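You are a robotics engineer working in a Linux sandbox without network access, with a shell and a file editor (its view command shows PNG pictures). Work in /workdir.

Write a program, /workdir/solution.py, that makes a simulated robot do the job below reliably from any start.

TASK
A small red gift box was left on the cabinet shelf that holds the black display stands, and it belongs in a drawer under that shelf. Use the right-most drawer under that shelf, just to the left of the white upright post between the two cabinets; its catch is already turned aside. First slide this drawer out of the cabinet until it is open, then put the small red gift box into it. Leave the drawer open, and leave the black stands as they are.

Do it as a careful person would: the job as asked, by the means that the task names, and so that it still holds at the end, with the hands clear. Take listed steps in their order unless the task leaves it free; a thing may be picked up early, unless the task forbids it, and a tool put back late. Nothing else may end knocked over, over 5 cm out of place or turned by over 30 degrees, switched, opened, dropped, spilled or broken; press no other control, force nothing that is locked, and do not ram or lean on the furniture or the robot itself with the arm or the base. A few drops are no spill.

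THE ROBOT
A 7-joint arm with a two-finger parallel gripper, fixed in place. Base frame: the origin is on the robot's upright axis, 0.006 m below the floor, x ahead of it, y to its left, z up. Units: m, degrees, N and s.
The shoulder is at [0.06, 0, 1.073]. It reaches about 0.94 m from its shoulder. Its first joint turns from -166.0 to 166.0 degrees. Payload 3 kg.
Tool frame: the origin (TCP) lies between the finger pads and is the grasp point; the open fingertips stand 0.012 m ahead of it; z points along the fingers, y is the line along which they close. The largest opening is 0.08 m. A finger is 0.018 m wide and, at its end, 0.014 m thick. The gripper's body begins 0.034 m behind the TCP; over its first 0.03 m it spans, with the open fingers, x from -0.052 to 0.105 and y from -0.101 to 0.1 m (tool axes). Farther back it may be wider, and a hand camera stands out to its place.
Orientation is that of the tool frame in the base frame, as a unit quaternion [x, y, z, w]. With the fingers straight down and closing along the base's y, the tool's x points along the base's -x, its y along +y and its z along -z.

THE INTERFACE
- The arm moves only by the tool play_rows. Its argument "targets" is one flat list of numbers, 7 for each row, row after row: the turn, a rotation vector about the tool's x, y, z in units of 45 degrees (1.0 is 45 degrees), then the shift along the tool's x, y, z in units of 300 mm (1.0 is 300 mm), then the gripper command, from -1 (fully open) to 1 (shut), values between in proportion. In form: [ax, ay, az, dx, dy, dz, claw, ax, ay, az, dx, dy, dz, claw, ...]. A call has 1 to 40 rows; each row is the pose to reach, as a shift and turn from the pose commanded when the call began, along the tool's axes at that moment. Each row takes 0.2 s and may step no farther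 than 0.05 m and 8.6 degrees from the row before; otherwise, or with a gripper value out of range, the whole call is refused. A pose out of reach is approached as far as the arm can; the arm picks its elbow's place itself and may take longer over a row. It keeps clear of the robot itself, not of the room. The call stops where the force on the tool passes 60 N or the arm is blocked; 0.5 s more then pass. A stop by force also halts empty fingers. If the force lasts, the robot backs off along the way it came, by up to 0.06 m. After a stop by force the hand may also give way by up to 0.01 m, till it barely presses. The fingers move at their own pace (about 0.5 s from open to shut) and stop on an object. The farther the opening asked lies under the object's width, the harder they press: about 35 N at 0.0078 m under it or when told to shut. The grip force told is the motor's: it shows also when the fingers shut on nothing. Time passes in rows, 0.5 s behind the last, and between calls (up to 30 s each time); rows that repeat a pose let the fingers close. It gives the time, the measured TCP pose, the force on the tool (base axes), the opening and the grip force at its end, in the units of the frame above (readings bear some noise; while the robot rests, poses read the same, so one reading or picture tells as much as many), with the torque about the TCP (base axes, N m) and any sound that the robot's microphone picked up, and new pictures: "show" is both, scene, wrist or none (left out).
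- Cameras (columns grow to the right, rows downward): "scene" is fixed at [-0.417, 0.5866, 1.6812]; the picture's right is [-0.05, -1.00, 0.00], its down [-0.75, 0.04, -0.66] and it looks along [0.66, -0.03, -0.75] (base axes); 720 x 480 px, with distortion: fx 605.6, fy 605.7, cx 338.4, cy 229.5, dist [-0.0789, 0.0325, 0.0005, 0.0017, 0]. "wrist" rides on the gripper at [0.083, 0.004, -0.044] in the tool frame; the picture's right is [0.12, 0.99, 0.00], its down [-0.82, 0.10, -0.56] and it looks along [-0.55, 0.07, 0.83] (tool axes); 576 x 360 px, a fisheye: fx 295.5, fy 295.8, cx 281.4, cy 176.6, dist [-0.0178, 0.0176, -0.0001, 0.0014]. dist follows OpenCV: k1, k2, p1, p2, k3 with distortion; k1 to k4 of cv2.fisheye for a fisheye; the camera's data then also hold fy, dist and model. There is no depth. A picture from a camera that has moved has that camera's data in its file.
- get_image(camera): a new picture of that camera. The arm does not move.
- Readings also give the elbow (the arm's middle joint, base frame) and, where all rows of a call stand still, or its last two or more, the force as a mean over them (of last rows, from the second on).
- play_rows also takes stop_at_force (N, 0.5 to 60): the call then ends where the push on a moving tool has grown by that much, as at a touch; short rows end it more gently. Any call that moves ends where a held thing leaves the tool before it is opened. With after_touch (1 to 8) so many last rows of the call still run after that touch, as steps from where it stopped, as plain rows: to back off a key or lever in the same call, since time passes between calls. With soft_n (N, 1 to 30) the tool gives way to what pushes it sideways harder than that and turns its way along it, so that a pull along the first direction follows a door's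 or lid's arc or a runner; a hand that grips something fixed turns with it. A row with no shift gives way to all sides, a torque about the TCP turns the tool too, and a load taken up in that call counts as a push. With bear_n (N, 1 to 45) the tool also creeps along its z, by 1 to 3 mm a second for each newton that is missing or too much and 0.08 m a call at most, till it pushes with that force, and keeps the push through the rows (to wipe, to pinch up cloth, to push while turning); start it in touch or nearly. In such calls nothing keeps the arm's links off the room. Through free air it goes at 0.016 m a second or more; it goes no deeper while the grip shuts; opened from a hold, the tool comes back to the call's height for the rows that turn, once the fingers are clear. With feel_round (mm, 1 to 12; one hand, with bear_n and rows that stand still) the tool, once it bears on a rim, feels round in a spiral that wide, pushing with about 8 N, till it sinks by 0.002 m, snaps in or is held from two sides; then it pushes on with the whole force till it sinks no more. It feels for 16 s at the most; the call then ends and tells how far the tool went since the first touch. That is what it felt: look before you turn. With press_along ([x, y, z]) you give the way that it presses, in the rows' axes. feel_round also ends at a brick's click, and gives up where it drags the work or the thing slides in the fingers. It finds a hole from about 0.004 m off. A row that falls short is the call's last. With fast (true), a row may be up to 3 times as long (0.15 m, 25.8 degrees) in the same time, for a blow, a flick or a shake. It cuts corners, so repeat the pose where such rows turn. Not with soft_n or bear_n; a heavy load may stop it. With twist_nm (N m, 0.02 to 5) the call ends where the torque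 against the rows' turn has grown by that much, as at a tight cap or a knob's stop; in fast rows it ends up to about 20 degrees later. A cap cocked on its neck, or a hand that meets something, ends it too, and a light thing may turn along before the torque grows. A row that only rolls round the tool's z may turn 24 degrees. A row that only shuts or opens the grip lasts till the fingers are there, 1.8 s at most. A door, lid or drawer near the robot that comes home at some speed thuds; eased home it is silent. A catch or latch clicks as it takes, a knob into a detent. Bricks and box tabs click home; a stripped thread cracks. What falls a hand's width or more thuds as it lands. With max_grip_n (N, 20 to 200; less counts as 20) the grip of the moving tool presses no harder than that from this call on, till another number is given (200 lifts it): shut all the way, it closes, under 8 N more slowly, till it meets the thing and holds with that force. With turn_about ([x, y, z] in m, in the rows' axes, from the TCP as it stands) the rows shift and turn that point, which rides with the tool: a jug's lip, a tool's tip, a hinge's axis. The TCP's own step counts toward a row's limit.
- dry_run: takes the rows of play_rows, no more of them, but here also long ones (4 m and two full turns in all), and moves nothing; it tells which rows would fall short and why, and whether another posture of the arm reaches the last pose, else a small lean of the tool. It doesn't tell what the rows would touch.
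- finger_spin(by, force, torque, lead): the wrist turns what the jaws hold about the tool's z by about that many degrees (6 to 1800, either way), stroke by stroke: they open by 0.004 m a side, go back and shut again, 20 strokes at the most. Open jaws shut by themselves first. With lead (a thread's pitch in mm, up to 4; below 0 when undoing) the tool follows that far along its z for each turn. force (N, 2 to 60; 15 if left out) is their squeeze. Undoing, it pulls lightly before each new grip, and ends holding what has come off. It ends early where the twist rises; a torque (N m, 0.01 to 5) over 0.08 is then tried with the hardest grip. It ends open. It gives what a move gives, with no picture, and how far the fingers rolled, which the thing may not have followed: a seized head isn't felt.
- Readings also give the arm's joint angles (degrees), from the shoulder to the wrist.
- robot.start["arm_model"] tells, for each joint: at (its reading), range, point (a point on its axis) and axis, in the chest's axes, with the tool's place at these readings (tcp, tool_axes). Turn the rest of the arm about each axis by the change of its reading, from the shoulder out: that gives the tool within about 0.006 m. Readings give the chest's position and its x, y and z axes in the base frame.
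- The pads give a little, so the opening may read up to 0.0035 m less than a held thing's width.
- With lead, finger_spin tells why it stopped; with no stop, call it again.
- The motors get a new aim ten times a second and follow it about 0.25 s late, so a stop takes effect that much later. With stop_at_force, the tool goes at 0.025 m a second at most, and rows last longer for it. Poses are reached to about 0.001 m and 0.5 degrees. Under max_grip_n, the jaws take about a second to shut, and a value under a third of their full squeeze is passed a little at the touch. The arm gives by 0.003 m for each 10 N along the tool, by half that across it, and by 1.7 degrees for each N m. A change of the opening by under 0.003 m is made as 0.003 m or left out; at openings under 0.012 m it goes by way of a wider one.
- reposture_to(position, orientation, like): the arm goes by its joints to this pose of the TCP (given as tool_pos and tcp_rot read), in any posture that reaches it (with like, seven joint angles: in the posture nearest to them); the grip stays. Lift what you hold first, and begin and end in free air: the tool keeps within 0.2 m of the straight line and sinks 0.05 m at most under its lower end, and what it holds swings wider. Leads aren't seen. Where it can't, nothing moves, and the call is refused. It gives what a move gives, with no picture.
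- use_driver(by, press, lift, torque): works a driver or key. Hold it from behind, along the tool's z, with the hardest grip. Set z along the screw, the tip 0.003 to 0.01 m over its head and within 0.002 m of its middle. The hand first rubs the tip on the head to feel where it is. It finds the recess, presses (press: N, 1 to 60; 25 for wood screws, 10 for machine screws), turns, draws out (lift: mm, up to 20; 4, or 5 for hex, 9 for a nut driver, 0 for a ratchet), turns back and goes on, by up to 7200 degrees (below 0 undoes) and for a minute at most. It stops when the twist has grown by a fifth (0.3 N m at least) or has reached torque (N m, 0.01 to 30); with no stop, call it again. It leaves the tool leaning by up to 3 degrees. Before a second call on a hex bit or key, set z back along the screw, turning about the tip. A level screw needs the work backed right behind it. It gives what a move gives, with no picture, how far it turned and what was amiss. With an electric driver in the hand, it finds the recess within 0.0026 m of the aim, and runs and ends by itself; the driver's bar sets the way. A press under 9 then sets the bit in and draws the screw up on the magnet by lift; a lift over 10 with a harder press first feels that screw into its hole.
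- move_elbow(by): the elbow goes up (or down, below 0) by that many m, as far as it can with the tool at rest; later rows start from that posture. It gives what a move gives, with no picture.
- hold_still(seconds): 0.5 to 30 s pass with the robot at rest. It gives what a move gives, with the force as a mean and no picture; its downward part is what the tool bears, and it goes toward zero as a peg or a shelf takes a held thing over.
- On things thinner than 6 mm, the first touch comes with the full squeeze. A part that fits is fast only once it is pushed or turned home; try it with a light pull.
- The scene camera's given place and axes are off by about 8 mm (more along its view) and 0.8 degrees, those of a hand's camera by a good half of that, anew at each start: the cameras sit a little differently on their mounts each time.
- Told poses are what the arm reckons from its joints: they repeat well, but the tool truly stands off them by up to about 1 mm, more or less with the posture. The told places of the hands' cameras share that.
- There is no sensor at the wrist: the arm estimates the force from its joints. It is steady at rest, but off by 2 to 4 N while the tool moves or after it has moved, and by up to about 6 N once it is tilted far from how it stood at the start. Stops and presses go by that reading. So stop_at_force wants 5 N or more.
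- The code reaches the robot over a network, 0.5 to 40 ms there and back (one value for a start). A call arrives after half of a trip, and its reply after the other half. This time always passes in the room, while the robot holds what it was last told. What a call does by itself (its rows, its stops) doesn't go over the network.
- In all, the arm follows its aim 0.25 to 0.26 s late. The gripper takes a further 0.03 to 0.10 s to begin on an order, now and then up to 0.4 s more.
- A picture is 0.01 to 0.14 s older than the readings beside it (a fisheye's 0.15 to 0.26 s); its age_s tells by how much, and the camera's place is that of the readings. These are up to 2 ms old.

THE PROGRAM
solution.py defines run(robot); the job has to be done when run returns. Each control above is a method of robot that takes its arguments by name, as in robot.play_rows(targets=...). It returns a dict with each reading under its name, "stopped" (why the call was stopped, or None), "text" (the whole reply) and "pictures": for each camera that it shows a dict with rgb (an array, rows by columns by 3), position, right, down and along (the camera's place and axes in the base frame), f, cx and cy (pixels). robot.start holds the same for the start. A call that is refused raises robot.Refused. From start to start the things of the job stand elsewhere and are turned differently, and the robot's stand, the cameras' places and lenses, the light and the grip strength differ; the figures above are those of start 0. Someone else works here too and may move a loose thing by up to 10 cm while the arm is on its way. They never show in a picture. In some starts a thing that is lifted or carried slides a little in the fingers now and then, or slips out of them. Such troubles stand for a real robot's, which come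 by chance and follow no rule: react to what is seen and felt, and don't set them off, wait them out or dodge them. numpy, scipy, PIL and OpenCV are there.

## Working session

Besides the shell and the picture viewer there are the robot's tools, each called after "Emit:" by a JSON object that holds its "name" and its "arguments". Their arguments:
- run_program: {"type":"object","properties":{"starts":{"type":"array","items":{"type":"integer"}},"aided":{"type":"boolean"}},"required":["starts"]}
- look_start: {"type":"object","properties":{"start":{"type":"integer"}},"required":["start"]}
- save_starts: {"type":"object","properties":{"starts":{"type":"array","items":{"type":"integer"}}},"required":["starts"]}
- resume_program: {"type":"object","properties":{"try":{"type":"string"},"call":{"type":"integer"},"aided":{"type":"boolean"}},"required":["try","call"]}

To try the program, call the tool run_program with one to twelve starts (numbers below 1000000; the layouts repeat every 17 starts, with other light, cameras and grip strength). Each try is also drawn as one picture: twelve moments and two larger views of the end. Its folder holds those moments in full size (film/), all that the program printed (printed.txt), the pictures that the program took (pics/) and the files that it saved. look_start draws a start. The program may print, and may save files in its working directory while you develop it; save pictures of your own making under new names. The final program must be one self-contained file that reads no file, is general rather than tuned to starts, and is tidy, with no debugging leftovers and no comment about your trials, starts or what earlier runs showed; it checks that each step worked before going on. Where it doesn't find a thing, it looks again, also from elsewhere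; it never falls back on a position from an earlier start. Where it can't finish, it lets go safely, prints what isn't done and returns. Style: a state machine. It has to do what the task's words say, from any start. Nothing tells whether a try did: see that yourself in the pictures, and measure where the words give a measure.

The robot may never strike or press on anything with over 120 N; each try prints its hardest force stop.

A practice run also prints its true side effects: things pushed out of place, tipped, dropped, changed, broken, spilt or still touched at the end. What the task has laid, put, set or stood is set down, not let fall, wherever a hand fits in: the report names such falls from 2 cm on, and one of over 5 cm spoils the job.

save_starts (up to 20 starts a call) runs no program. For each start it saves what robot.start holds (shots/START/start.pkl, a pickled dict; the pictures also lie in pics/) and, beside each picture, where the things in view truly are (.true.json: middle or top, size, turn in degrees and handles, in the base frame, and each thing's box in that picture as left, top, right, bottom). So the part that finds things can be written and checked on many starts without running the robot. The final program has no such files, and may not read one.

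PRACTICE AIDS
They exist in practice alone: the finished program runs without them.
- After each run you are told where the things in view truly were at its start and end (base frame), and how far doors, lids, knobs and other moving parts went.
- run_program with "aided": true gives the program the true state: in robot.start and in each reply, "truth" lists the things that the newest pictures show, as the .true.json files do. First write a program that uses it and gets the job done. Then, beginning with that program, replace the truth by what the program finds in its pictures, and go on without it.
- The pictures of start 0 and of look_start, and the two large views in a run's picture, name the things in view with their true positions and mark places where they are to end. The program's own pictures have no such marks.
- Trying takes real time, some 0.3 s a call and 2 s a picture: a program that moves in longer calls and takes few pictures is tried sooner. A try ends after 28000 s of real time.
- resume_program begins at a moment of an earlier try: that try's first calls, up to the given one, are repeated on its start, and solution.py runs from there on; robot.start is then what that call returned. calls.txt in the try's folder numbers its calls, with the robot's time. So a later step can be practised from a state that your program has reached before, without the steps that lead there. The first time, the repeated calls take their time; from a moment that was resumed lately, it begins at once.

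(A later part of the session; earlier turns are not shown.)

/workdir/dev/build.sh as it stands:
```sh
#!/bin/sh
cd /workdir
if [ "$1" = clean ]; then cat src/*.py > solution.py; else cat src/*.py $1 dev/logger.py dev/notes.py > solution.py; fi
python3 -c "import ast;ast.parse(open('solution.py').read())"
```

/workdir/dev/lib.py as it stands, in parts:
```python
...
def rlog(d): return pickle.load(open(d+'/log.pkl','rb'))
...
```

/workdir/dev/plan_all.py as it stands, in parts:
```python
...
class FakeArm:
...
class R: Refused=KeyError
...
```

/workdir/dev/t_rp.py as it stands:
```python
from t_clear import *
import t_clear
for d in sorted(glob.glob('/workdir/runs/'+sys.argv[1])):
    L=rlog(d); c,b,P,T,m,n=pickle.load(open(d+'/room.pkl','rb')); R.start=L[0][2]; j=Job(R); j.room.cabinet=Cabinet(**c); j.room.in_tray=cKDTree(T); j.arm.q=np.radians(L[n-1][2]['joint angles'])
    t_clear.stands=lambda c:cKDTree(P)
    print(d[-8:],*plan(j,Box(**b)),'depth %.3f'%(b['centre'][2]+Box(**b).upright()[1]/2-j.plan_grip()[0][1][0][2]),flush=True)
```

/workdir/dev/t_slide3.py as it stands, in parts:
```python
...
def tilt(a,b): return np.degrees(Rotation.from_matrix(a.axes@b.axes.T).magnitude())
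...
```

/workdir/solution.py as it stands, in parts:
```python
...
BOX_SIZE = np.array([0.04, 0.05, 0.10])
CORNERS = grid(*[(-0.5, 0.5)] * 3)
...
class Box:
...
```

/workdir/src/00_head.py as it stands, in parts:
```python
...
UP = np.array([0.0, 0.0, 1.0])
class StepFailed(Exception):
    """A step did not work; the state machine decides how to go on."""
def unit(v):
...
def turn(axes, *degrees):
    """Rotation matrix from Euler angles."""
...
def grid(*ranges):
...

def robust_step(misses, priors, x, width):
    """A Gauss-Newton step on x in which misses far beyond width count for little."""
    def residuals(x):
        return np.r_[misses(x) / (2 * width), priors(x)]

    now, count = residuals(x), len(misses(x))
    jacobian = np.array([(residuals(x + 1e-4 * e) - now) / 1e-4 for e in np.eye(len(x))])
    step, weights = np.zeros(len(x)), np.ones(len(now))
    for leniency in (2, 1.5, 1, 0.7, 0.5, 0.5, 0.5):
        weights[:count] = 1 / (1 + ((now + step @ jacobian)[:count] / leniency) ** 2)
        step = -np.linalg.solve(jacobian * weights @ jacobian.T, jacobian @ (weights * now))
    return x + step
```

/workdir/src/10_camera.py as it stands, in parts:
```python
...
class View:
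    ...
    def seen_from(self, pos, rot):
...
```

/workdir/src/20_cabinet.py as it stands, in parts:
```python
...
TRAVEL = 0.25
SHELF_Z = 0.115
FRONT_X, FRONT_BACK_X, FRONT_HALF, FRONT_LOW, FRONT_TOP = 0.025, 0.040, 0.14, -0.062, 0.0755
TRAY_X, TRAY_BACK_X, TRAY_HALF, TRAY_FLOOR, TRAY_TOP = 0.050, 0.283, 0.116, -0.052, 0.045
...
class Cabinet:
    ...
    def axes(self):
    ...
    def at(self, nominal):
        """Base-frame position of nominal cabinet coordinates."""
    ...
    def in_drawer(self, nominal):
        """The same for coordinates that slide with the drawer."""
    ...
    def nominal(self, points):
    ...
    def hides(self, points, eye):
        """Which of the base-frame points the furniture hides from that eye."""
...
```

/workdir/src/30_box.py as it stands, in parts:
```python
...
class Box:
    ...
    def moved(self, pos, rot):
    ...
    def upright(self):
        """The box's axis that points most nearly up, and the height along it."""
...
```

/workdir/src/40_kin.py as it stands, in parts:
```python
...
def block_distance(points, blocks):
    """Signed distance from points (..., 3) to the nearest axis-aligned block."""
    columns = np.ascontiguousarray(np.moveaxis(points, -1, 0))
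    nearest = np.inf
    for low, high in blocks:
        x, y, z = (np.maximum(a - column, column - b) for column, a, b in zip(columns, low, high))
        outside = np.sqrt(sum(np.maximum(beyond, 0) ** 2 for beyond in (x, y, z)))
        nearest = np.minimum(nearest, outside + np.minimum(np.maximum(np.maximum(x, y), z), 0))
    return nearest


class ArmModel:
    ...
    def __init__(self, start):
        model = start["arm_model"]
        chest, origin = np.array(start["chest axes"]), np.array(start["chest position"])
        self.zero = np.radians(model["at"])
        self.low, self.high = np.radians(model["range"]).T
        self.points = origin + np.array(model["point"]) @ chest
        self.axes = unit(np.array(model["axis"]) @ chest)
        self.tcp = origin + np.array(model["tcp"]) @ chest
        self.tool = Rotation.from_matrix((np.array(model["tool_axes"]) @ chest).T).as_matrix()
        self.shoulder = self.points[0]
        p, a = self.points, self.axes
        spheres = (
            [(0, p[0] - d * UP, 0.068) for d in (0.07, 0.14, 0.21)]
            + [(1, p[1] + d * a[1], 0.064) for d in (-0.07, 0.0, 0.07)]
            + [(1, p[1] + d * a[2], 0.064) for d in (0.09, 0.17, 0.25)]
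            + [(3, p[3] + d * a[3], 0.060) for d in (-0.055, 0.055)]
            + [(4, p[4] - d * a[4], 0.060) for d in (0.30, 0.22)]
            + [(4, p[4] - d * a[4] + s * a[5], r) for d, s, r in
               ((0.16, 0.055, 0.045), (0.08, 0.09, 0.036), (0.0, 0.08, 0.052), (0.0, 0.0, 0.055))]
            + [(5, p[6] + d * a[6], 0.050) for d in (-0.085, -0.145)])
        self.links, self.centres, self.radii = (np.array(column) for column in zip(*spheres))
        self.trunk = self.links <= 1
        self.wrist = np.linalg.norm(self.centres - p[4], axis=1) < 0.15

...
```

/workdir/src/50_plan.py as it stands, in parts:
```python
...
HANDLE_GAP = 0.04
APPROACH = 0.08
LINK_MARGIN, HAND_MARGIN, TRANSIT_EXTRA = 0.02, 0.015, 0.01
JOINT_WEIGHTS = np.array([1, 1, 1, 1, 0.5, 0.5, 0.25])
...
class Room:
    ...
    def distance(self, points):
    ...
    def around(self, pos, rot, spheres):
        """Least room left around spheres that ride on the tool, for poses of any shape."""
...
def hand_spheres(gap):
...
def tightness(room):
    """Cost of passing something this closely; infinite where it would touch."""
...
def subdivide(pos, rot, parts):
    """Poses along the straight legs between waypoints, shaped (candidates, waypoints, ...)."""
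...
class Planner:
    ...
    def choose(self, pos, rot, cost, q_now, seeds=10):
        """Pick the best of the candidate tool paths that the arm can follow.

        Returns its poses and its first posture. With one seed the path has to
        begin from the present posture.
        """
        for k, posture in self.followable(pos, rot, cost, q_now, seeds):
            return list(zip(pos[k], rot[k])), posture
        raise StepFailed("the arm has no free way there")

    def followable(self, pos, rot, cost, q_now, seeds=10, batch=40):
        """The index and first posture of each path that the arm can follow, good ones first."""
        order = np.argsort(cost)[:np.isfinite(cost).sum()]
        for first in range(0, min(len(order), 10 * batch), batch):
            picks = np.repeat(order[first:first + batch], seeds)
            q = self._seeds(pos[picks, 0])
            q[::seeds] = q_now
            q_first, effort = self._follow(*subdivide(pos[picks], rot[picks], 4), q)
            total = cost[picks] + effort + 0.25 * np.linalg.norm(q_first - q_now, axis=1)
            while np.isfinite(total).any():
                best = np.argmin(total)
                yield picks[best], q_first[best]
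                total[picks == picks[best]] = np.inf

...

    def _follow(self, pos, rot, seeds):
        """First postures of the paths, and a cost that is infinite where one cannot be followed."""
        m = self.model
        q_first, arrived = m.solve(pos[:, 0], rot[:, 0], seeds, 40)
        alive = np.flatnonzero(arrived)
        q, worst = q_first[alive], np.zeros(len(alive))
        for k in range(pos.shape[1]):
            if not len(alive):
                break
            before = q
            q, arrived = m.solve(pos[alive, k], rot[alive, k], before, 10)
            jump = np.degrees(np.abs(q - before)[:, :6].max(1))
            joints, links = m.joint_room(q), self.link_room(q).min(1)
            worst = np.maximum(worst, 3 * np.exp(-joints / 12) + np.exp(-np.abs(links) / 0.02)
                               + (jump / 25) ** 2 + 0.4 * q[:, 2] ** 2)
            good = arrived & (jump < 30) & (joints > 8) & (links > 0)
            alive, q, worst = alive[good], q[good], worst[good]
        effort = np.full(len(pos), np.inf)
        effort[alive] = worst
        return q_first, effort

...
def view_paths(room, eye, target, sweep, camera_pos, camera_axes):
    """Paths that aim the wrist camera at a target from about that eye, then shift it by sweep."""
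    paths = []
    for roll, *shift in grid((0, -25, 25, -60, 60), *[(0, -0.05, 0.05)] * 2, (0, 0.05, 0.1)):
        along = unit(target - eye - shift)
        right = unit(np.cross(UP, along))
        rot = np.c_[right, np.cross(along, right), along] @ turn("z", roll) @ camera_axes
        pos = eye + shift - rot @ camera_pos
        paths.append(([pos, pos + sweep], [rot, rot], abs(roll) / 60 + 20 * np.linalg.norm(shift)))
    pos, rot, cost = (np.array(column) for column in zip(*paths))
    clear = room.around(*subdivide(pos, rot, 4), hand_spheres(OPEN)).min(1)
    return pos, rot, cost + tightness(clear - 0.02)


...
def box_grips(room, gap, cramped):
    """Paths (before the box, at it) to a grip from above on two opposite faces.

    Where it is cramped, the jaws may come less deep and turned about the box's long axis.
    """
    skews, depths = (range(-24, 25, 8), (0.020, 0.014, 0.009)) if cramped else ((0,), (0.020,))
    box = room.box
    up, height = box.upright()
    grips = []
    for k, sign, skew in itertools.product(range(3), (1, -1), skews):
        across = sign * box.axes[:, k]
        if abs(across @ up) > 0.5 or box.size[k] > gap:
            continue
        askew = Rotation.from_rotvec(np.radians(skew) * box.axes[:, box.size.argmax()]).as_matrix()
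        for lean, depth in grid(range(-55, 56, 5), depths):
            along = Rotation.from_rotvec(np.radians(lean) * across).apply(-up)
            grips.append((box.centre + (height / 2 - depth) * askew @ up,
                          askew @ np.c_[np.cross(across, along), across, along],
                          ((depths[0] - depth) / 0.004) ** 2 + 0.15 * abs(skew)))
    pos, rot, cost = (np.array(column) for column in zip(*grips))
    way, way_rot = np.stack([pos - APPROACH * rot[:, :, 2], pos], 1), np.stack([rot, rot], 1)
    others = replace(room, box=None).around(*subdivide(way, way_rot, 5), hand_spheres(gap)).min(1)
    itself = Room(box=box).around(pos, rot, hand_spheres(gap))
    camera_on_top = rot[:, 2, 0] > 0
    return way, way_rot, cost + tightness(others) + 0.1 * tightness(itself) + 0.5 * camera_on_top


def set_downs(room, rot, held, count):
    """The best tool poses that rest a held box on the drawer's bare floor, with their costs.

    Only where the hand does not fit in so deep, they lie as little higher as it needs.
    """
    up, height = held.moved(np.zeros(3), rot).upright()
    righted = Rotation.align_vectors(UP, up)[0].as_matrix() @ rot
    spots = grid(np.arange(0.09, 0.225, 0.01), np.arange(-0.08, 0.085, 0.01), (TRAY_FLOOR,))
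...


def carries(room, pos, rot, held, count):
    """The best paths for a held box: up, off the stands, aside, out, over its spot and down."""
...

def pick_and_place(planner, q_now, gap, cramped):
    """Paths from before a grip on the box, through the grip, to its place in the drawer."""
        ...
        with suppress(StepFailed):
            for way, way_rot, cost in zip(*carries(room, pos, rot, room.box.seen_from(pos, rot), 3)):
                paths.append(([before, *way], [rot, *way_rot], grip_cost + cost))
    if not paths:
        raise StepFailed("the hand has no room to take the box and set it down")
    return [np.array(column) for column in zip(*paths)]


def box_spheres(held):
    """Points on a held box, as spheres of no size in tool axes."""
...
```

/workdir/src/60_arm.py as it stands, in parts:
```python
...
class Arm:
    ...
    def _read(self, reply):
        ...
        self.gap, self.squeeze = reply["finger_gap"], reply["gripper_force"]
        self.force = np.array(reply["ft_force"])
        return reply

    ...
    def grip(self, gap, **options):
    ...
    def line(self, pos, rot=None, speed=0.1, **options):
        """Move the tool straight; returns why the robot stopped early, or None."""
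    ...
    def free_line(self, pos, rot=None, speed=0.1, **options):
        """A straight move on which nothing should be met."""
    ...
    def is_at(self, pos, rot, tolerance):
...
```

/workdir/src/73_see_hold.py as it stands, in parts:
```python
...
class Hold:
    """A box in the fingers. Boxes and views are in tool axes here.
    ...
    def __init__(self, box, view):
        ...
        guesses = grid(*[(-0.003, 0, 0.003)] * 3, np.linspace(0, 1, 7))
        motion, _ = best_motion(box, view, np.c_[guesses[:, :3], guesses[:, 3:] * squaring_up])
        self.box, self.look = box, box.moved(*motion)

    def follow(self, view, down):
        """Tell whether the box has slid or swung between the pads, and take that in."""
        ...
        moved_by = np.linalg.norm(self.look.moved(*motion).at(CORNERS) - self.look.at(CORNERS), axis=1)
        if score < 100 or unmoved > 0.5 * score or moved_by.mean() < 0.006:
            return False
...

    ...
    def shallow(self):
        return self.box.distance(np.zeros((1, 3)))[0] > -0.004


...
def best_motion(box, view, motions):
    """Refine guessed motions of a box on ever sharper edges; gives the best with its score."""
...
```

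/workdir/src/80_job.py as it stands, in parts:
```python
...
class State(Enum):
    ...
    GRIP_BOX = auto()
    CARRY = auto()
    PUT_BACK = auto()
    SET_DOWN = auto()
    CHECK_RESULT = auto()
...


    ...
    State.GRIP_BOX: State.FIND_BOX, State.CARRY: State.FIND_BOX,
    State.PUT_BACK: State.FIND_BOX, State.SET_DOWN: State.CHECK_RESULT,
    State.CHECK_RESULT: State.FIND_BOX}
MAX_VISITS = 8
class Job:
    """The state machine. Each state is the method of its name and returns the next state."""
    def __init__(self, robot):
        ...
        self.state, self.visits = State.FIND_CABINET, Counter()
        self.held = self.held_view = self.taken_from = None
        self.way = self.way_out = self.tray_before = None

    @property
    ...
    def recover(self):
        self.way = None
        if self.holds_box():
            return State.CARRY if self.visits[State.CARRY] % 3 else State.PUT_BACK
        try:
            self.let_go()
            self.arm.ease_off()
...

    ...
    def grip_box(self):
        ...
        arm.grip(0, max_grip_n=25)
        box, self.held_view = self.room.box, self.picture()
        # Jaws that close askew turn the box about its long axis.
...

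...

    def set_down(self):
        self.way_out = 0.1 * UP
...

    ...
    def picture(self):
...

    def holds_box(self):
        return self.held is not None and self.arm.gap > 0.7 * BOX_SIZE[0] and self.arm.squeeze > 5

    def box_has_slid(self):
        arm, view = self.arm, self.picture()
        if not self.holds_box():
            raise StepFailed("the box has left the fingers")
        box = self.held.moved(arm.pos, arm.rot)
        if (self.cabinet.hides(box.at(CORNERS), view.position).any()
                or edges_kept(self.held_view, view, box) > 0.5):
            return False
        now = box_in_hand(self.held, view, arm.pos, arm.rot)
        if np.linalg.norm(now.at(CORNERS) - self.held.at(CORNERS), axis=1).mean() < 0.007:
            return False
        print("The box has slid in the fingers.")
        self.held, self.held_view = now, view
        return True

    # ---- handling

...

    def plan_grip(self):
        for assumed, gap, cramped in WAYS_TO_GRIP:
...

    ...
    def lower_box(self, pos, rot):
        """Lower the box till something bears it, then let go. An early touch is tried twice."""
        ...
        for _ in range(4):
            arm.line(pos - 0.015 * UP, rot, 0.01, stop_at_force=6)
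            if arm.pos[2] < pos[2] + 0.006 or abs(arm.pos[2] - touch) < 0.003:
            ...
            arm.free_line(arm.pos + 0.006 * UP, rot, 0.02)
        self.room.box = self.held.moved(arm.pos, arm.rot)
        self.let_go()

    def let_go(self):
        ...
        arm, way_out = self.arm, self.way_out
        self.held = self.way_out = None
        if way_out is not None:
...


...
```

```bash
cd /workdir/dev && export OMP_NUM_THREADS=1 OPENBLAS_NUM_THREADS=1 && cp -r ../src /tmp/src_before_hold && python3 - <<'E'
p='/workdir/src/73_see_hold.py'; s=open(p).read()
s=s.replace('''        motion, _ = best_motion(box, view, np.c_[guesses[:, :3], guesses[:, 3:] * squaring_up])
''','''        motion, self.score = best_motion(box, view, np.c_[guesses[:, :3], guesses[:, 3:] * squaring_up])
''')
s=s.replace("if score < 100 or unmoved > 0.5 * score or","if score < 0.4 * self.score or unmoved > 0.7 * score or")
s=s.replace("> -0.004","> -0.008")
open(p,'w').write(s)

p='/workdir/src/50_plan.py'; s=open(p).read()
old=s[s.index('def set_downs'):s.index('def pick_and_place')]
s=s.replace(old,'''def set_downs(room, pos, rot, held, spots, haste):
    """Tool poses that rest a held box on one of the spots, with their costs, the best first.

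    Haste favours a short way there. Only where the hand does not fit in so deep, the
    poses lie as little higher as it needs.
    """
    seen = replace(room, assumed=())
    up, height = held.moved(pos, rot).upright()
    righted = Rotation.align_vectors(UP, up)[0].as_matrix() @ rot
    spots = spots[seen.distance(spots + 0.03 * UP) > held.size.min() / 2 + 0.003]
    spins = np.arange(-120, 121, 10)
    end_rot = np.tile([turn("z", spin) @ righted for spin in spins], (len(spots), 1, 1))
    end = np.repeat(spots + height / 2 * UP, len(spins), 0) - end_rot @ held.centre
    spin = np.tile(spins, len(spots))
    box_cost = tightness(seen.around(end + 0.025 * UP, end_rot, box_spheres(held)))
    box_cost += haste * (np.abs(spin) / 30 + np.linalg.norm((end - pos)[:, :2], axis=1) / 0.05)
    for rise in (0, 0.015, 0.03, 0.042):
        hand_room = room.around(end + rise * UP, end_rot, hand_spheres(0.07))
        cost = box_cost + tightness(hand_room) + 400 * rise
        if np.isfinite(cost).any():
            order = np.argsort(cost)
            best = order[np.sort(np.unique(spin[order], return_index=True)[1])]
            return list(zip(end[best] + rise * UP, end_rot[best], cost[best]))
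    raise StepFailed("there is no room to set the box down")


def ways_into_drawer(room, pos, rot, held, count):
    """Paths for a held box: up, off the stands, aside, out, over a bare spot of the floor and down."""
    cabinet, room, box = room.cabinet, replace(room, box=None), held.moved(pos, rot)
    floor = grid(np.arange(0.09, 0.225, 0.01), np.arange(-0.08, 0.085, 0.01), (TRAY_FLOOR,))
    ends = set_downs(room, pos, rot, held, cabinet.in_drawer(floor), 0.1)[:count]
    x, y, z = cabinet.nominal(box.centre)
    bottom = cabinet.nominal(box.at(CORNERS))[:, 2].min()
    ground = SHELF_Z if x > -0.04 and z > SHELF_Z else TRAY_FLOOR
    off, out = min(0, SHELF_STRIP_X - x), min(0, -0.045 - x)
    paths = []
    for clearance, share in grid((0.035, 0.07), (1.0, 0.5, 0.0)):
        up, aside = max(0, ground + clearance - bottom), share * (np.clip(y, -0.07, 0.07) - y)
        shifts = np.array([(0, 0, up), (off, 0, up), (off, aside, up), (out, aside, up)])
        corners = pos + cabinet.scale * shifts @ cabinet.axes.T
        for spot, spot_rot, spot_cost in ends:
            paths.append(([pos, *corners, np.r_[spot[:2], corners[0, 2]], spot],
                          [rot] * 5 + [spot_rot] * 2, spot_cost + 30 * clearance - share))
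    return with_load(room, held, paths)


def ways_onto_shelf(room, pos, rot, held):
    """Paths for a held box: up if it has to travel, over the shelf's front strip and down."""
    cabinet, room, box = room.cabinet, replace(room, box=None), held.moved(pos, rot)
    x, y, _ = cabinet.nominal(box.centre)
    strip = grid((SHELF_STRIP_X,), np.arange(-0.08, 0.23, 0.02), (SHELF_Z,))
    spots = cabinet.at(np.vstack([strip, (max(x, 0.035), y, SHELF_Z)]))
    paths = []
    for spot, spot_rot, cost in set_downs(room, pos, rot, held, spots, 2.0):
        level = max(pos[2], spot[2] + np.clip(np.linalg.norm((spot - pos)[:2]), 0.012, 0.035))
        paths.append(([pos, np.r_[pos[:2], level], np.r_[spot[:2], level], spot],
                      [rot] * 2 + [spot_rot] * 2, cost))
    return with_load(room, held, paths)


def with_load(room, held, paths):
    """The paths, with the cost of what hand and box pass between lifting and setting down."""
    way, way_rot, cost = columns(paths)
    fine, fine_rot = (part[:, 4:-1] for part in subdivide(way, way_rot, 4))
    aloft = np.maximum(fine, np.where(UP, way[:, -1:] + 0.012, -np.inf))
    hand = room.around(fine, fine_rot, hand_spheres(0.055)).min(1)
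    load = replace(room, assumed=()).around(aloft, fine_rot, box_spheres(held)).min(1)
    return way, way_rot, cost + 0.5 * tightness(np.minimum(hand, load))


''')
s=s.replace('''            for way, way_rot, cost in zip(*carries(room, pos, rot, room.box.seen_from(pos, rot), 3)):
                paths.append(([before, *way], [rot, *way_rot], grip_cost + cost))
''','''            carries = ways_into_drawer(room, pos, rot, room.box.seen_from(pos, rot), 3)
            paths += [([before, *way], [rot, *way_rot], grip_cost + cost)
                      for way, way_rot, cost in zip(*carries)]
''')
s=s.replace("return [np.array(column) for column in zip(*paths)]","return columns(paths)")
s=s.replace("(np.array(column) for column in zip(*paths))","columns(paths)").replace("(np.array(column) for column in zip(*grips))","columns(grips)")
open(p,'w').write(s)

p='/workdir/src/40_kin.py'; s=open(p).read()
s=s.replace("(np.array(column) for column in zip(*spheres))","columns(spheres)")
s=s.replace('''    columns = np.ascontiguousarray(np.moveaxis(points, -1, 0))''','''    coordinates = np.ascontiguousarray(np.moveaxis(points, -1, 0))''')
s=s.replace("(np.maximum(a - column, column - b) for column, a, b in zip(columns, low, high))","(np.maximum(a - c, c - b) for c, a, b in zip(coordinates, low, high))")
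open(p,'w').write(s)
p='/workdir/src/00_head.py'; s=open(p).read()
s=s.replace('''def robust_step(''','''def columns(rows):
    return [np.array(column) for column in zip(*rows)]


def robust_step(''')
open(p,'w').write(s)
p='/workdir/src/20_cabinet.py'; s=open(p).read()
s=s.replace("SHELF_Z = 0.115\n","SHELF_Z, SHELF_STRIP_X = 0.115, 0.048\n")
open(p,'w').write(s)
p='/workdir/src/60_arm.py'; s=open(p).read()
s=s.replace('''        self.force = np.array(reply["ft_force"])\n''','')
open(p,'w').write(s)

p='/workdir/src/80_job.py'; s=open(p).read()
s=s.replace("    CARRY = auto()\n","    CARRY = auto()\n    CHECK_HOLD = auto()\n")
s=s.replace('''    State.PUT_BACK: State.FIND_BOX, State.SET_DOWN: State.CHECK_RESULT,
    State.CHECK_RESULT: State.FIND_BOX}''','''    State.CHECK_HOLD: State.FIND_BOX, State.PUT_BACK: State.FIND_BOX,
    State.SET_DOWN: State.CHECK_RESULT, State.CHECK_RESULT: State.FIND_BOX}''')
s=s.replace('''        self.held = self.held_view = self.taken_from = None
        self.way = self.way_out = self.tray_before = None
''','''        self.hitches_with_box = 0
        self.hold = self.way = self.way_out = self.tray_before = None
''')
s=s.replace('''        self.way = None
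        if self.holds_box():
            return State.CARRY if self.visits[State.CARRY] % 3 else State.PUT_BACK
''','''        if self.holds_box():
            self.hitches_with_box += 1
            return State.CHECK_HOLD if self.hitches_with_box % 2 else State.PUT_BACK
''')
old=s[s.index('        box, self.held_view = self.room.box'):s.index('    def set_down(self)')]
s=s.replace(old,'''        self.hold = Hold(self.room.box.seen_from(arm.pos, arm.rot),
                         self.picture().seen_from(arm.pos, arm.rot))
        if not self.holds_box():
            raise StepFailed("the fingers did not shut on the box")
        self.way = way[2:]
        return State.CARRY

    def carry(self):
        arm = self.arm
        *corners, (spot, spot_rot) = self.way
        for pos, rot in corners + [(spot + 0.03 * UP, spot_rot)]:
            if arm.is_at(pos, rot, 0.003):
                continue
            if pos[2] < arm.pos[2] - 0.01:
                self.way_out = 0.08 * UP
            arm.free_line(pos, rot, 0.06)
            if self.box_has_slid():
                return State.CHECK_HOLD
        return State.SET_DOWN

    def check_hold(self):
        arm = self.arm
        self.box_has_slid()
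        by_the_shelf = self.cabinet.nominal(arm.pos)[0] > -0.06
        if self.hold.shallow and by_the_shelf and self.visits[State.PUT_BACK] < 3:
            return State.PUT_BACK
        self.way = self.onward(ways_into_drawer(self.room, arm.pos, arm.rot, self.hold.box, 10))
        return State.CARRY

    def put_back(self):
        arm = self.arm
        *corners, spot = self.onward(ways_onto_shelf(self.room, arm.pos, arm.rot, self.hold.box))
        for pos, rot in corners:
            arm.free_line(pos, rot, 0.05)
            self.way_out = -APPROACH * rot[:, 2]
        self.lower_box(*spot)
        return State.FIND_BOX

''')
old=s[s.index('    def holds_box(self)'):s.index('    # ---- handling')]
s=s.replace(old,'''    def holds_box(self):
        if self.hold and self.arm.squeeze < 5:
            self.arm.grip(0)
        return bool(self.hold) and self.arm.gap > 0.7 * BOX_SIZE[0]

    def box_has_slid(self):
        view, pos, rot = self.picture(), self.arm.pos, self.arm.rot
        if not self.holds_box():
            raise StepFailed("the box has left the fingers")
        hidden = self.cabinet.hides(self.hold.box.moved(pos, rot).at(CORNERS), view.position).any()
        slid = not hidden and self.hold.follow(view.seen_from(pos, rot), -UP @ rot)
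        if slid:
            print("The box has slid in the fingers.")
        return slid

''')
s=s.replace('''    def plan_grip(self):''','''    def onward(self, paths):
        """The poses ahead on the best of the paths that start where the arm is."""
        return self.planner.choose(*paths, self.arm.q, seeds=1)[0][1:]

    def plan_grip(self):''')
s=s.replace("arm.line(pos - 0.015 * UP, rot, 0.01, stop_at_force=6)","arm.line(pos - 0.03 * UP, rot, 0.01, stop_at_force=6)")
s=s.replace("self.room.box = self.held.moved(arm.pos, arm.rot)","self.room.box = self.hold.box.moved(arm.pos, arm.rot)")
s=s.replace("self.held = self.way_out = None","self.hold = self.way_out = None")
open(p,'w').write(s)
E
grep -n "held\b" ../src/80_job.py; grep -n "carries(" ../src/*.py *.py; python3 t_rp.py '017*'
```

```text
aided.py:46:        for w_,r_,c_ in zip(*carries(room,gp[k],gr[k],room.box.seen_from(gp[k],gr[k]),3)):
plan_test.py:14:        w,r,cc=carries(room,gp[k],gr[k],room.box.seen_from(gp[k],gr[k]),3)
t_lie.py:10:        cs=[carries(room,g[0][k,1],g[1][k,1],box.seen_from(g[0][k,1],g[1][k,1]),3)[2] for k in ks]
start120 gap 0.080 skew 0 yaw 60 pitch 56 | in 11 st1@10 s21 | carry 9 wallR@59 s0 | load 10 st1@14 s24 [-0.09 -0.07]  1s depth 0.020
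start121 gap 0.080 skew 0 yaw 10 pitch 71 | in 39 glass@10 s6 | carry 19 wallF@59 s15 | load 23 purse@48 s24 [-0.089 -0.05 ]  2s depth 0.020
start122 gap 0.080 skew 0 yaw -26 pitch 67 | in 13 st1@10 s24 | carry 13 wallR@59 s0 | load 14 st1@0 s24 [-0.079 -0.05 ]  3s depth 0.020
start123 gap 0.080 skew 0 yaw 4 pitch 64 | in 10 glass@10 s6 | carry 10 glass@0 s6 | load 3 st1@0 s18 [-0.088 -0.06 ]  2s depth 0.020
start124 gap 0.080 skew 0 yaw -48 pitch 56 | in 7 st1@10 s21 | carry 11 st1@0 s21 | load -3 st1@0 s18 [-0.079 -0.06 ]  1s depth 0.020
start125 gap 0.080 skew 0 yaw 24 pitch 63 | in 10 st1@10 s21 | carry 14 st1@0 s21 | load -17 st1@0 s6 [-0.089 -0.05 ]  3s depth 0.020
start126 gap 0.080 skew 0 yaw -25 pitch 66 | in 16 st1@10 s24 | carry 19 purse@59 s15 | load 8 st1@0 s24 [-0.089 -0.06 ]  2s depth 0.020
start127 gap 0.080 skew 0 yaw 58 pitch 46 | in 6 st1@10 s24 | carry 9 st1@0 s24 | load 1 st1@0 s18 [-0.057 -0.04 ]  1s depth 0.020
start128 gap 0.080 skew 0 yaw -10 pitch 71 | in 10 glass@10 s11 | carry 10 glass@0 s11 | load 24 st1@12 s6 [-0.088 -0.05 ]  1s depth 0.020
```

```bash
cd /workdir/dev && export OMP_NUM_THREADS=1 OPENBLAS_NUM_THREADS=1 && python3 - <<'E'
p='/workdir/src/50_plan.py'; s=open(p).read()
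old=s[s.index('    fine, fine_rot = (part[:, 4:-1]'):s.index('    return way, way_rot, cost + 0.5 * tightness(np.minimum')]
s=s.replace(old,'''    aloft = np.concatenate([way[:, 1:-1], way[:, -1:] + 0.025 * UP], 1)
    fine = subdivide(aloft, way_rot[:, 1:], 4)
    hand = room.around(*fine, hand_spheres(0.055)).min(1)
    load = replace(room, assumed=()).around(*fine, box_spheres(held)).min(1)
''')
open(p,'w').write(s)
E
cat > t_back.py <<'E'
from t_clear import *
rg=np.random.default_rng(int(sys.argv[2]))
for d in sorted(glob.glob('/workdir/runs/'+sys.argv[1])):
    L=rlog(d); c,b,P,T,m,n=pickle.load(open(d+'/room.pkl','rb')); R.start=L[0][2]; j=Job(R); room=j.room; room.cabinet=c=Cabinet(**c); room.in_tray=cKDTree(T); room.on_shelf=cKDTree(P); room.box=Box(**b)
    j.arm=a=FakeArm(L[n-1][2],j.planner); w,q,gap=j.plan_grip(); a.q=q; held=room.box.seen_from(*w[1]); o=[]
    for k in range(1,7):
        a.follow(w[k-1:k+1])
        if k<2: continue
        t,dr=rg.choice([0,0,15,-15]),rg.uniform(.012,.033); h=held.moved(-dr*a.rot[2],np.eye(3)).moved(np.zeros(3),turn('y',t)); s='%d:%d/%.0f '%(k,t,dr*1000)
        try:
            way=j.onward(ways_onto_shelf(room,a.pos,a.rot,h)); e=h.moved(*way[-1]); x,y,z=c.nominal(e.centre)
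            s+='d%.0f z%.0f r%.0f'%(1000*np.hypot(*(way[-1][0]-a.pos)[:2]),1000*(z-.165),np.degrees(Rotation.from_matrix(way[-1][1]@a.rot.T).magnitude()))
        except StepFailed as e: s+='NOBACK'
        try: j.onward(ways_into_drawer(room,a.pos,a.rot,h,10))
        except StepFailed as e: s+=' NOFWD'
        o.append(s)
    print(d[-3:],' | '.join(o),flush=True)
E
(python3 t_back.py '018*' 1 > a.txt &); python3 t_back.py '017*' 0; cat a.txt
```

```text
120 2:-15/18 d7 z0 r33 | 3:15/13 d7 z0 r16 | 4:0/29 d3 z0 r2 | 5:0/31 d98 z0 r2 | 6:15/27 d178 z0 r52
121 2:15/23 d14 z1 r16 | 3:15/29 d14 z1 r16 | 4:-15/12 NOBACK | 5:0/13 d76 z1 r1 | 6:-15/27 NOBACK
122 2:-15/30 NOBACK | 3:0/23 d2 z0 r3 | 4:0/21 d2 z0 r3 | 5:0/13 d72 z0 r3 | 6:0/26 d105 z0 r10
123 2:0/26 d11 z-1 r1 | 3:0/20 d7 z-1 r1 | 4:15/33 d9 z-1 r14 | 5:-15/26 NOBACK | 6:-15/26 NOBACK
124 2:-15/20 d13 z-2 r16 | 3:15/15 d8 z-2 r17 | 4:15/23 d8 z-2 r17 | 5:15/19 d82 z-2 r14 | 6:0/31 d118 z-2 r0
125 2:0/32 NOBACK NOFWD | 3:15/24 d9 z-1 r13 | 4:0/19 d1 z-1 r2 | 5:15/19 d85 z-1 r13 | 6:15/20 d129 z-1 r15
126 2:0/17 d1 z0 r1 | 3:-15/25 NOBACK | 4:0/29 d1 z0 r1 | 5:0/29 d81 z0 r1 | 6:0/30 d128 z0 r0
127 2:0/13 d1 z0 r2 | 3:15/15 d3 z0 r18 | 4:0/21 d2 z0 r2 | 5:-15/17 d75 z0 r16 NOFWD | 6:-15/13 d144 z0 r15
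128 2:15/16 d7 z1 r21 | 3:0/14 d4 z1 r6 | 4:15/18 d6 z1 r21 | 5:15/26 d71 z1 r21 | 6:-15/32 NOBACK
124 2:0/32 d6 z0 r5 | 3:15/15 d10 z0 r16 | 4:-15/19 d11 z0 r19 | 5:-15/21 d79 z0 r19 | 6:0/21 d118 z0 r0
t34 2:-15/24 d10 z0 r11 | 3:0/28 d4 z0 r4 | 4:0/23 d3 z0 r4 | 5:-15/29 d78 z0 r11 | 6:0/18 d106 z0 r0
t68 2:0/15 d2 z0 r3 | 3:0/20 d2 z0 r3 | 4:-15/18 d9 z0 r12 | 5:0/28 d77 z0 r3 | 6:0/22 d106 z0 r0
t83 2:0/33 NOBACK | 3:15/27 d9 z-1 r12 | 4:-15/23 NOBACK | 5:-15/15 NOBACK | 6:0/32 d129 z-1 r0
t86 2:0/14 d2 z0 r3 NOFWD | 3:15/25 d7 z0 r16 NOFWD | 4:0/25 d3 z0 r3 NOFWD | 5:-15/31 d98 z0 r33 | 6:0/23 d176 z0 r60
t90 2:0/22 d2 z-1 r3 | 3:0/25 d3 z-1 r3 | 4:0/30 d3 z-1 r3 | 5:0/17 d81 z-1 r3 | 6:15/30 d175 z-1 r25
```

```bash
cd /workdir/dev && export OMP_NUM_THREADS=1 OPENBLAS_NUM_THREADS=1 && python3 - <<'E'
p='/workdir/src/50_plan.py'; s=open(p).read()
old=s[s.index('def set_downs'):s.index('def ways_into_drawer')]
s=s.replace(old,'''def set_downs(room, pos, rot, held, spots, haste):
    """Tool poses that rest a held box on one of the spots, with their costs, the best first.

    Haste favours a short way there. A box that hangs askew may keep a little of its tilt.
    Only where the hand does not fit in so deep, the poses lie as little higher as it needs.
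    """
    seen = replace(room, assumed=())
    spots = spots[seen.distance(spots + 0.03 * UP) > held.size.min() / 2 + 0.003]
    up, height = held.moved(pos, rot).upright()
    righting = Rotation.align_vectors(UP, up)[0].as_rotvec(degrees=True)
    spins, tilts = grid(range(-120, 121, 10), range(0, min(int(np.linalg.norm(righting)), 12) + 1, 6)).T
    swings = (Rotation.from_rotvec(spins[:, None] * UP, degrees=True)
              * Rotation.from_rotvec(righting - tilts[:, None] * unit(righting), degrees=True))
    end_rot = swings.as_matrix() @ rot
    end = spots[:, None] + height / 2 * UP - end_rot @ held.centre
    box_cost = tightness(seen.around(end + 0.025 * UP, end_rot, box_spheres(held))) + tilts / 2
    box_cost += haste * (np.abs(spins) / 30 + np.linalg.norm((end - pos)[..., :2], axis=-1) / 0.05)
    for rise in (0, 0.015, 0.03, 0.042):
        hand_room = room.around(end + rise * UP, end_rot, hand_spheres(0.07))
        cost = box_cost + tightness(hand_room) + 400 * rise
        if np.isfinite(cost).any():
            return [(end[cost[:, k].argmin(), k] + rise * UP, end_rot[k], cost[:, k].min())
                    for k in np.argsort(cost.min(0))]
    raise StepFailed("there is no room to set the box down")


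''')
s=s.replace("grid((0.035, 0.07), (1.0, 0.5, 0.0))","grid((LIFT, 2 * LIFT, LIFT / 3), (1.0, 0.5, 0.0))")
s=s.replace("spot_cost + 30 * clearance - share))","spot_cost + detour))")
s=s.replace('''        for spot, spot_rot, spot_cost in ends:
''','''        detour = (clearance > LIFT) + 4 * (clearance < LIFT) - share
        for spot, spot_rot, spot_cost in ends:
''')
s=s.replace("detour","penalty")
s=s.replace("APPROACH = 0.08\n","APPROACH, LIFT = 0.08, 0.035\n")
s=s.replace("np.clip(np.linalg.norm((spot - pos)[:2]), 0.012, 0.035))","min(np.linalg.norm((spot - pos)[:2]), LIFT))")
old=s[s.index('    aloft = np.concatenate'):s.index('    return way, way_rot, cost + 0.5 * tightness(np.minimum')]
s=s.replace(old,'''    fine, fine_rot = subdivide(way[:, 1:], way_rot[:, 1:], 4)
    hand = room.around(fine[:, :-1], fine_rot[:, :-1], hand_spheres(0.055)).min(1)
    fine[..., 2] = np.maximum(fine[..., 2], fine[:, -1:, 2] + 0.025)
    load = replace(room, assumed=()).around(fine, fine_rot, box_spheres(held)).min(1)
''')
s=s.replace('''        Returns its poses and its first posture. With one seed the path has to
        begin from the present posture.''','''        Returns its poses and its first posture. With one seed the path has to
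        begin from the present posture, and half the usual margins will do.''')
s=s.replace('''            q_first, effort = self._follow(*subdivide(pos[picks], rot[picks], 4), q)''','''            q_first, effort = self._follow(*subdivide(pos[picks], rot[picks], 4), q, min(seeds / 2, 1))''')
s=s.replace("def _follow(self, pos, rot, seeds):","def _follow(self, pos, rot, seeds, margins):")
s=s.replace("(joints > 8) & (links > 0)","(joints > 8 * margins) & (links > LINK_MARGIN * (margins - 1))")
s=s.replace("np.exp(-np.abs(links) / 0.02)","np.exp(-np.maximum(links, -0.1) / 0.02)")
open(p,'w').write(s)
E
(python3 t_back.py '018*' 1 > a.txt; python3 t_rp.py '017*' >> a.txt ) & python3 t_back.py '017*' 0; wait; cat a.txt
```

```text
120 2:-15/18 d7 z0 r18 | 3:15/13 d7 z0 r16 | 4:0/29 d3 z0 r2 | 5:0/31 d98 z0 r2 | 6:15/27 d178 z0 r52
121 2:15/23 d14 z1 r16 | 3:15/29 d14 z1 r16 | 4:-15/12 d10 z1 r8 | 5:0/13 d76 z1 r1 | 6:-15/27 d109 z1 r20
122 2:-15/30 d7 z0 r7 | 3:0/23 d2 z0 r3 | 4:0/21 d2 z0 r3 | 5:0/13 d72 z0 r3 | 6:0/26 d105 z0 r10
123 2:0/26 d11 z-1 r1 | 3:0/20 d7 z-1 r1 | 4:15/33 d9 z-1 r14 | 5:-15/26 d70 z-1 r10 | 6:-15/26 d110 z-1 r31
124 2:-15/20 d13 z-2 r16 | 3:15/15 d8 z-2 r14 | 4:15/23 d8 z-2 r14 | 5:15/19 d82 z-2 r14 | 6:0/31 d118 z-2 r0
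125 2:0/32 d2 z-1 r2 | 3:15/24 d9 z-1 r13 | 4:0/19 d1 z-1 r2 | 5:15/19 d85 z-1 r13 | 6:15/20 d129 z-1 r15
126 2:0/17 d1 z0 r1 | 3:-15/25 d9 z0 r8 | 4:0/29 d1 z0 r1 | 5:0/29 d81 z0 r1 | 6:0/30 d128 z0 r0
127 2:0/13 d1 z0 r2 | 3:15/15 d3 z0 r18 | 4:0/21 d2 z0 r2 | 5:-15/17 d92 z0 r16 | 6:-15/13 d125 z0 r15
128 2:15/16 d7 z1 r21 | 3:0/14 d4 z1 r6 | 4:15/18 d6 z1 r21 | 5:15/26 d71 z1 r21 | 6:-15/32 d113 z1 r22
124 2:0/32 d6 z0 r5 | 3:15/15 d10 z0 r12 | 4:-15/19 d11 z0 r19 | 5:-15/21 d79 z0 r19 | 6:0/21 d118 z0 r0
t34 2:-15/24 d10 z0 r11 | 3:0/28 d4 z0 r4 | 4:0/23 d3 z0 r4 | 5:-15/29 d78 z0 r11 | 6:0/18 d106 z0 r10
t68 2:0/15 d2 z0 r3 | 3:0/20 d2 z0 r3 | 4:-15/18 d9 z0 r12 | 5:0/28 d77 z0 r3 | 6:0/22 d106 z0 r10
t83 2:0/33 d4 z-1 r3 | 3:15/27 d9 z-1 r12 | 4:-15/23 d11 z-1 r6 | 5:-15/15 d81 z-1 r12 | 6:0/32 d129 z-1 r0
t86 2:0/14 d2 z0 r3 | 3:15/25 d7 z0 r16 | 4:0/25 d3 z0 r3 | 5:-15/31 d98 z0 r33 | 6:0/23 d176 z0 r60
t90 2:0/22 d2 z-1 r3 | 3:0/25 d3 z-1 r3 | 4:0/30 d3 z-1 r3 | 5:0/17 d81 z-1 r3 | 6:15/30 d182 z-1 r33
t94 2:15/23 d2 z0 r17 | 3:15/28 d2 z0 r17 | 4:0/29 d3 z0 r3 | 5:0/26 d73 z0 r3 | 6:-15/16 d105 z0 r15
start120 gap 0.080 skew 0 yaw 60 pitch 56 | in 11 st1@10 s21 | carry 9 wallR@59 s0 | load 10 st1@14 s24 [-0.09 -0.07]  1s depth 0.020
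start121 gap 0.080 skew 0 yaw 10 pitch 71 | in 39 glass@10 s6 | carry 19 wallF@59 s15 | load 23 purse@48 s24 [-0.089 -0.05 ]  2s depth 0.020
start122 gap 0.080 skew 0 yaw -26 pitch 67 | in 13 st1@10 s24 | carry 13 wallR@59 s0 | load 14 st1@0 s24 [-0.079 -0.05 ]  3s depth 0.020
start123 gap 0.080 skew 0 yaw 4 pitch 64 | in 10 glass@10 s6 | carry 10 glass@0 s6 | load 3 st1@0 s18 [-0.088 -0.06 ]  2s depth 0.020
start124 gap 0.080 skew 0 yaw -48 pitch 56 | in 7 st1@10 s21 | carry 11 st1@0 s21 | load -3 st1@0 s18 [-0.079 -0.06 ]  1s depth 0.020
start125 gap 0.080 skew 0 yaw 24 pitch 63 | in 10 st1@10 s21 | carry 14 st1@0 s21 | load -17 st1@0 s6 [-0.089 -0.05 ]  3s depth 0.020
start126 gap 0.080 skew 0 yaw -25 pitch 66 | in 16 st1@10 s24 | carry 19 purse@59 s15 | load 8 st1@0 s24 [-0.089 -0.06 ]  2s depth 0.020
start127 gap 0.080 skew 0 yaw 58 pitch 46 | in 6 st1@10 s24 | carry 9 st1@0 s24 | load 1 st1@0 s18 [-0.057 -0.04 ]  2s depth 0.020
start128 gap 0.080 skew 0 yaw -10 pitch 71 | in 10 glass@10 s11 | carry 10 glass@0 s11 | load 24 st1@12 s6 [-0.088 -0.05 ]  1s depth 0.020
```

```bash
cd /workdir && sh dev/build.sh && echo ok
```

```text
ok
```

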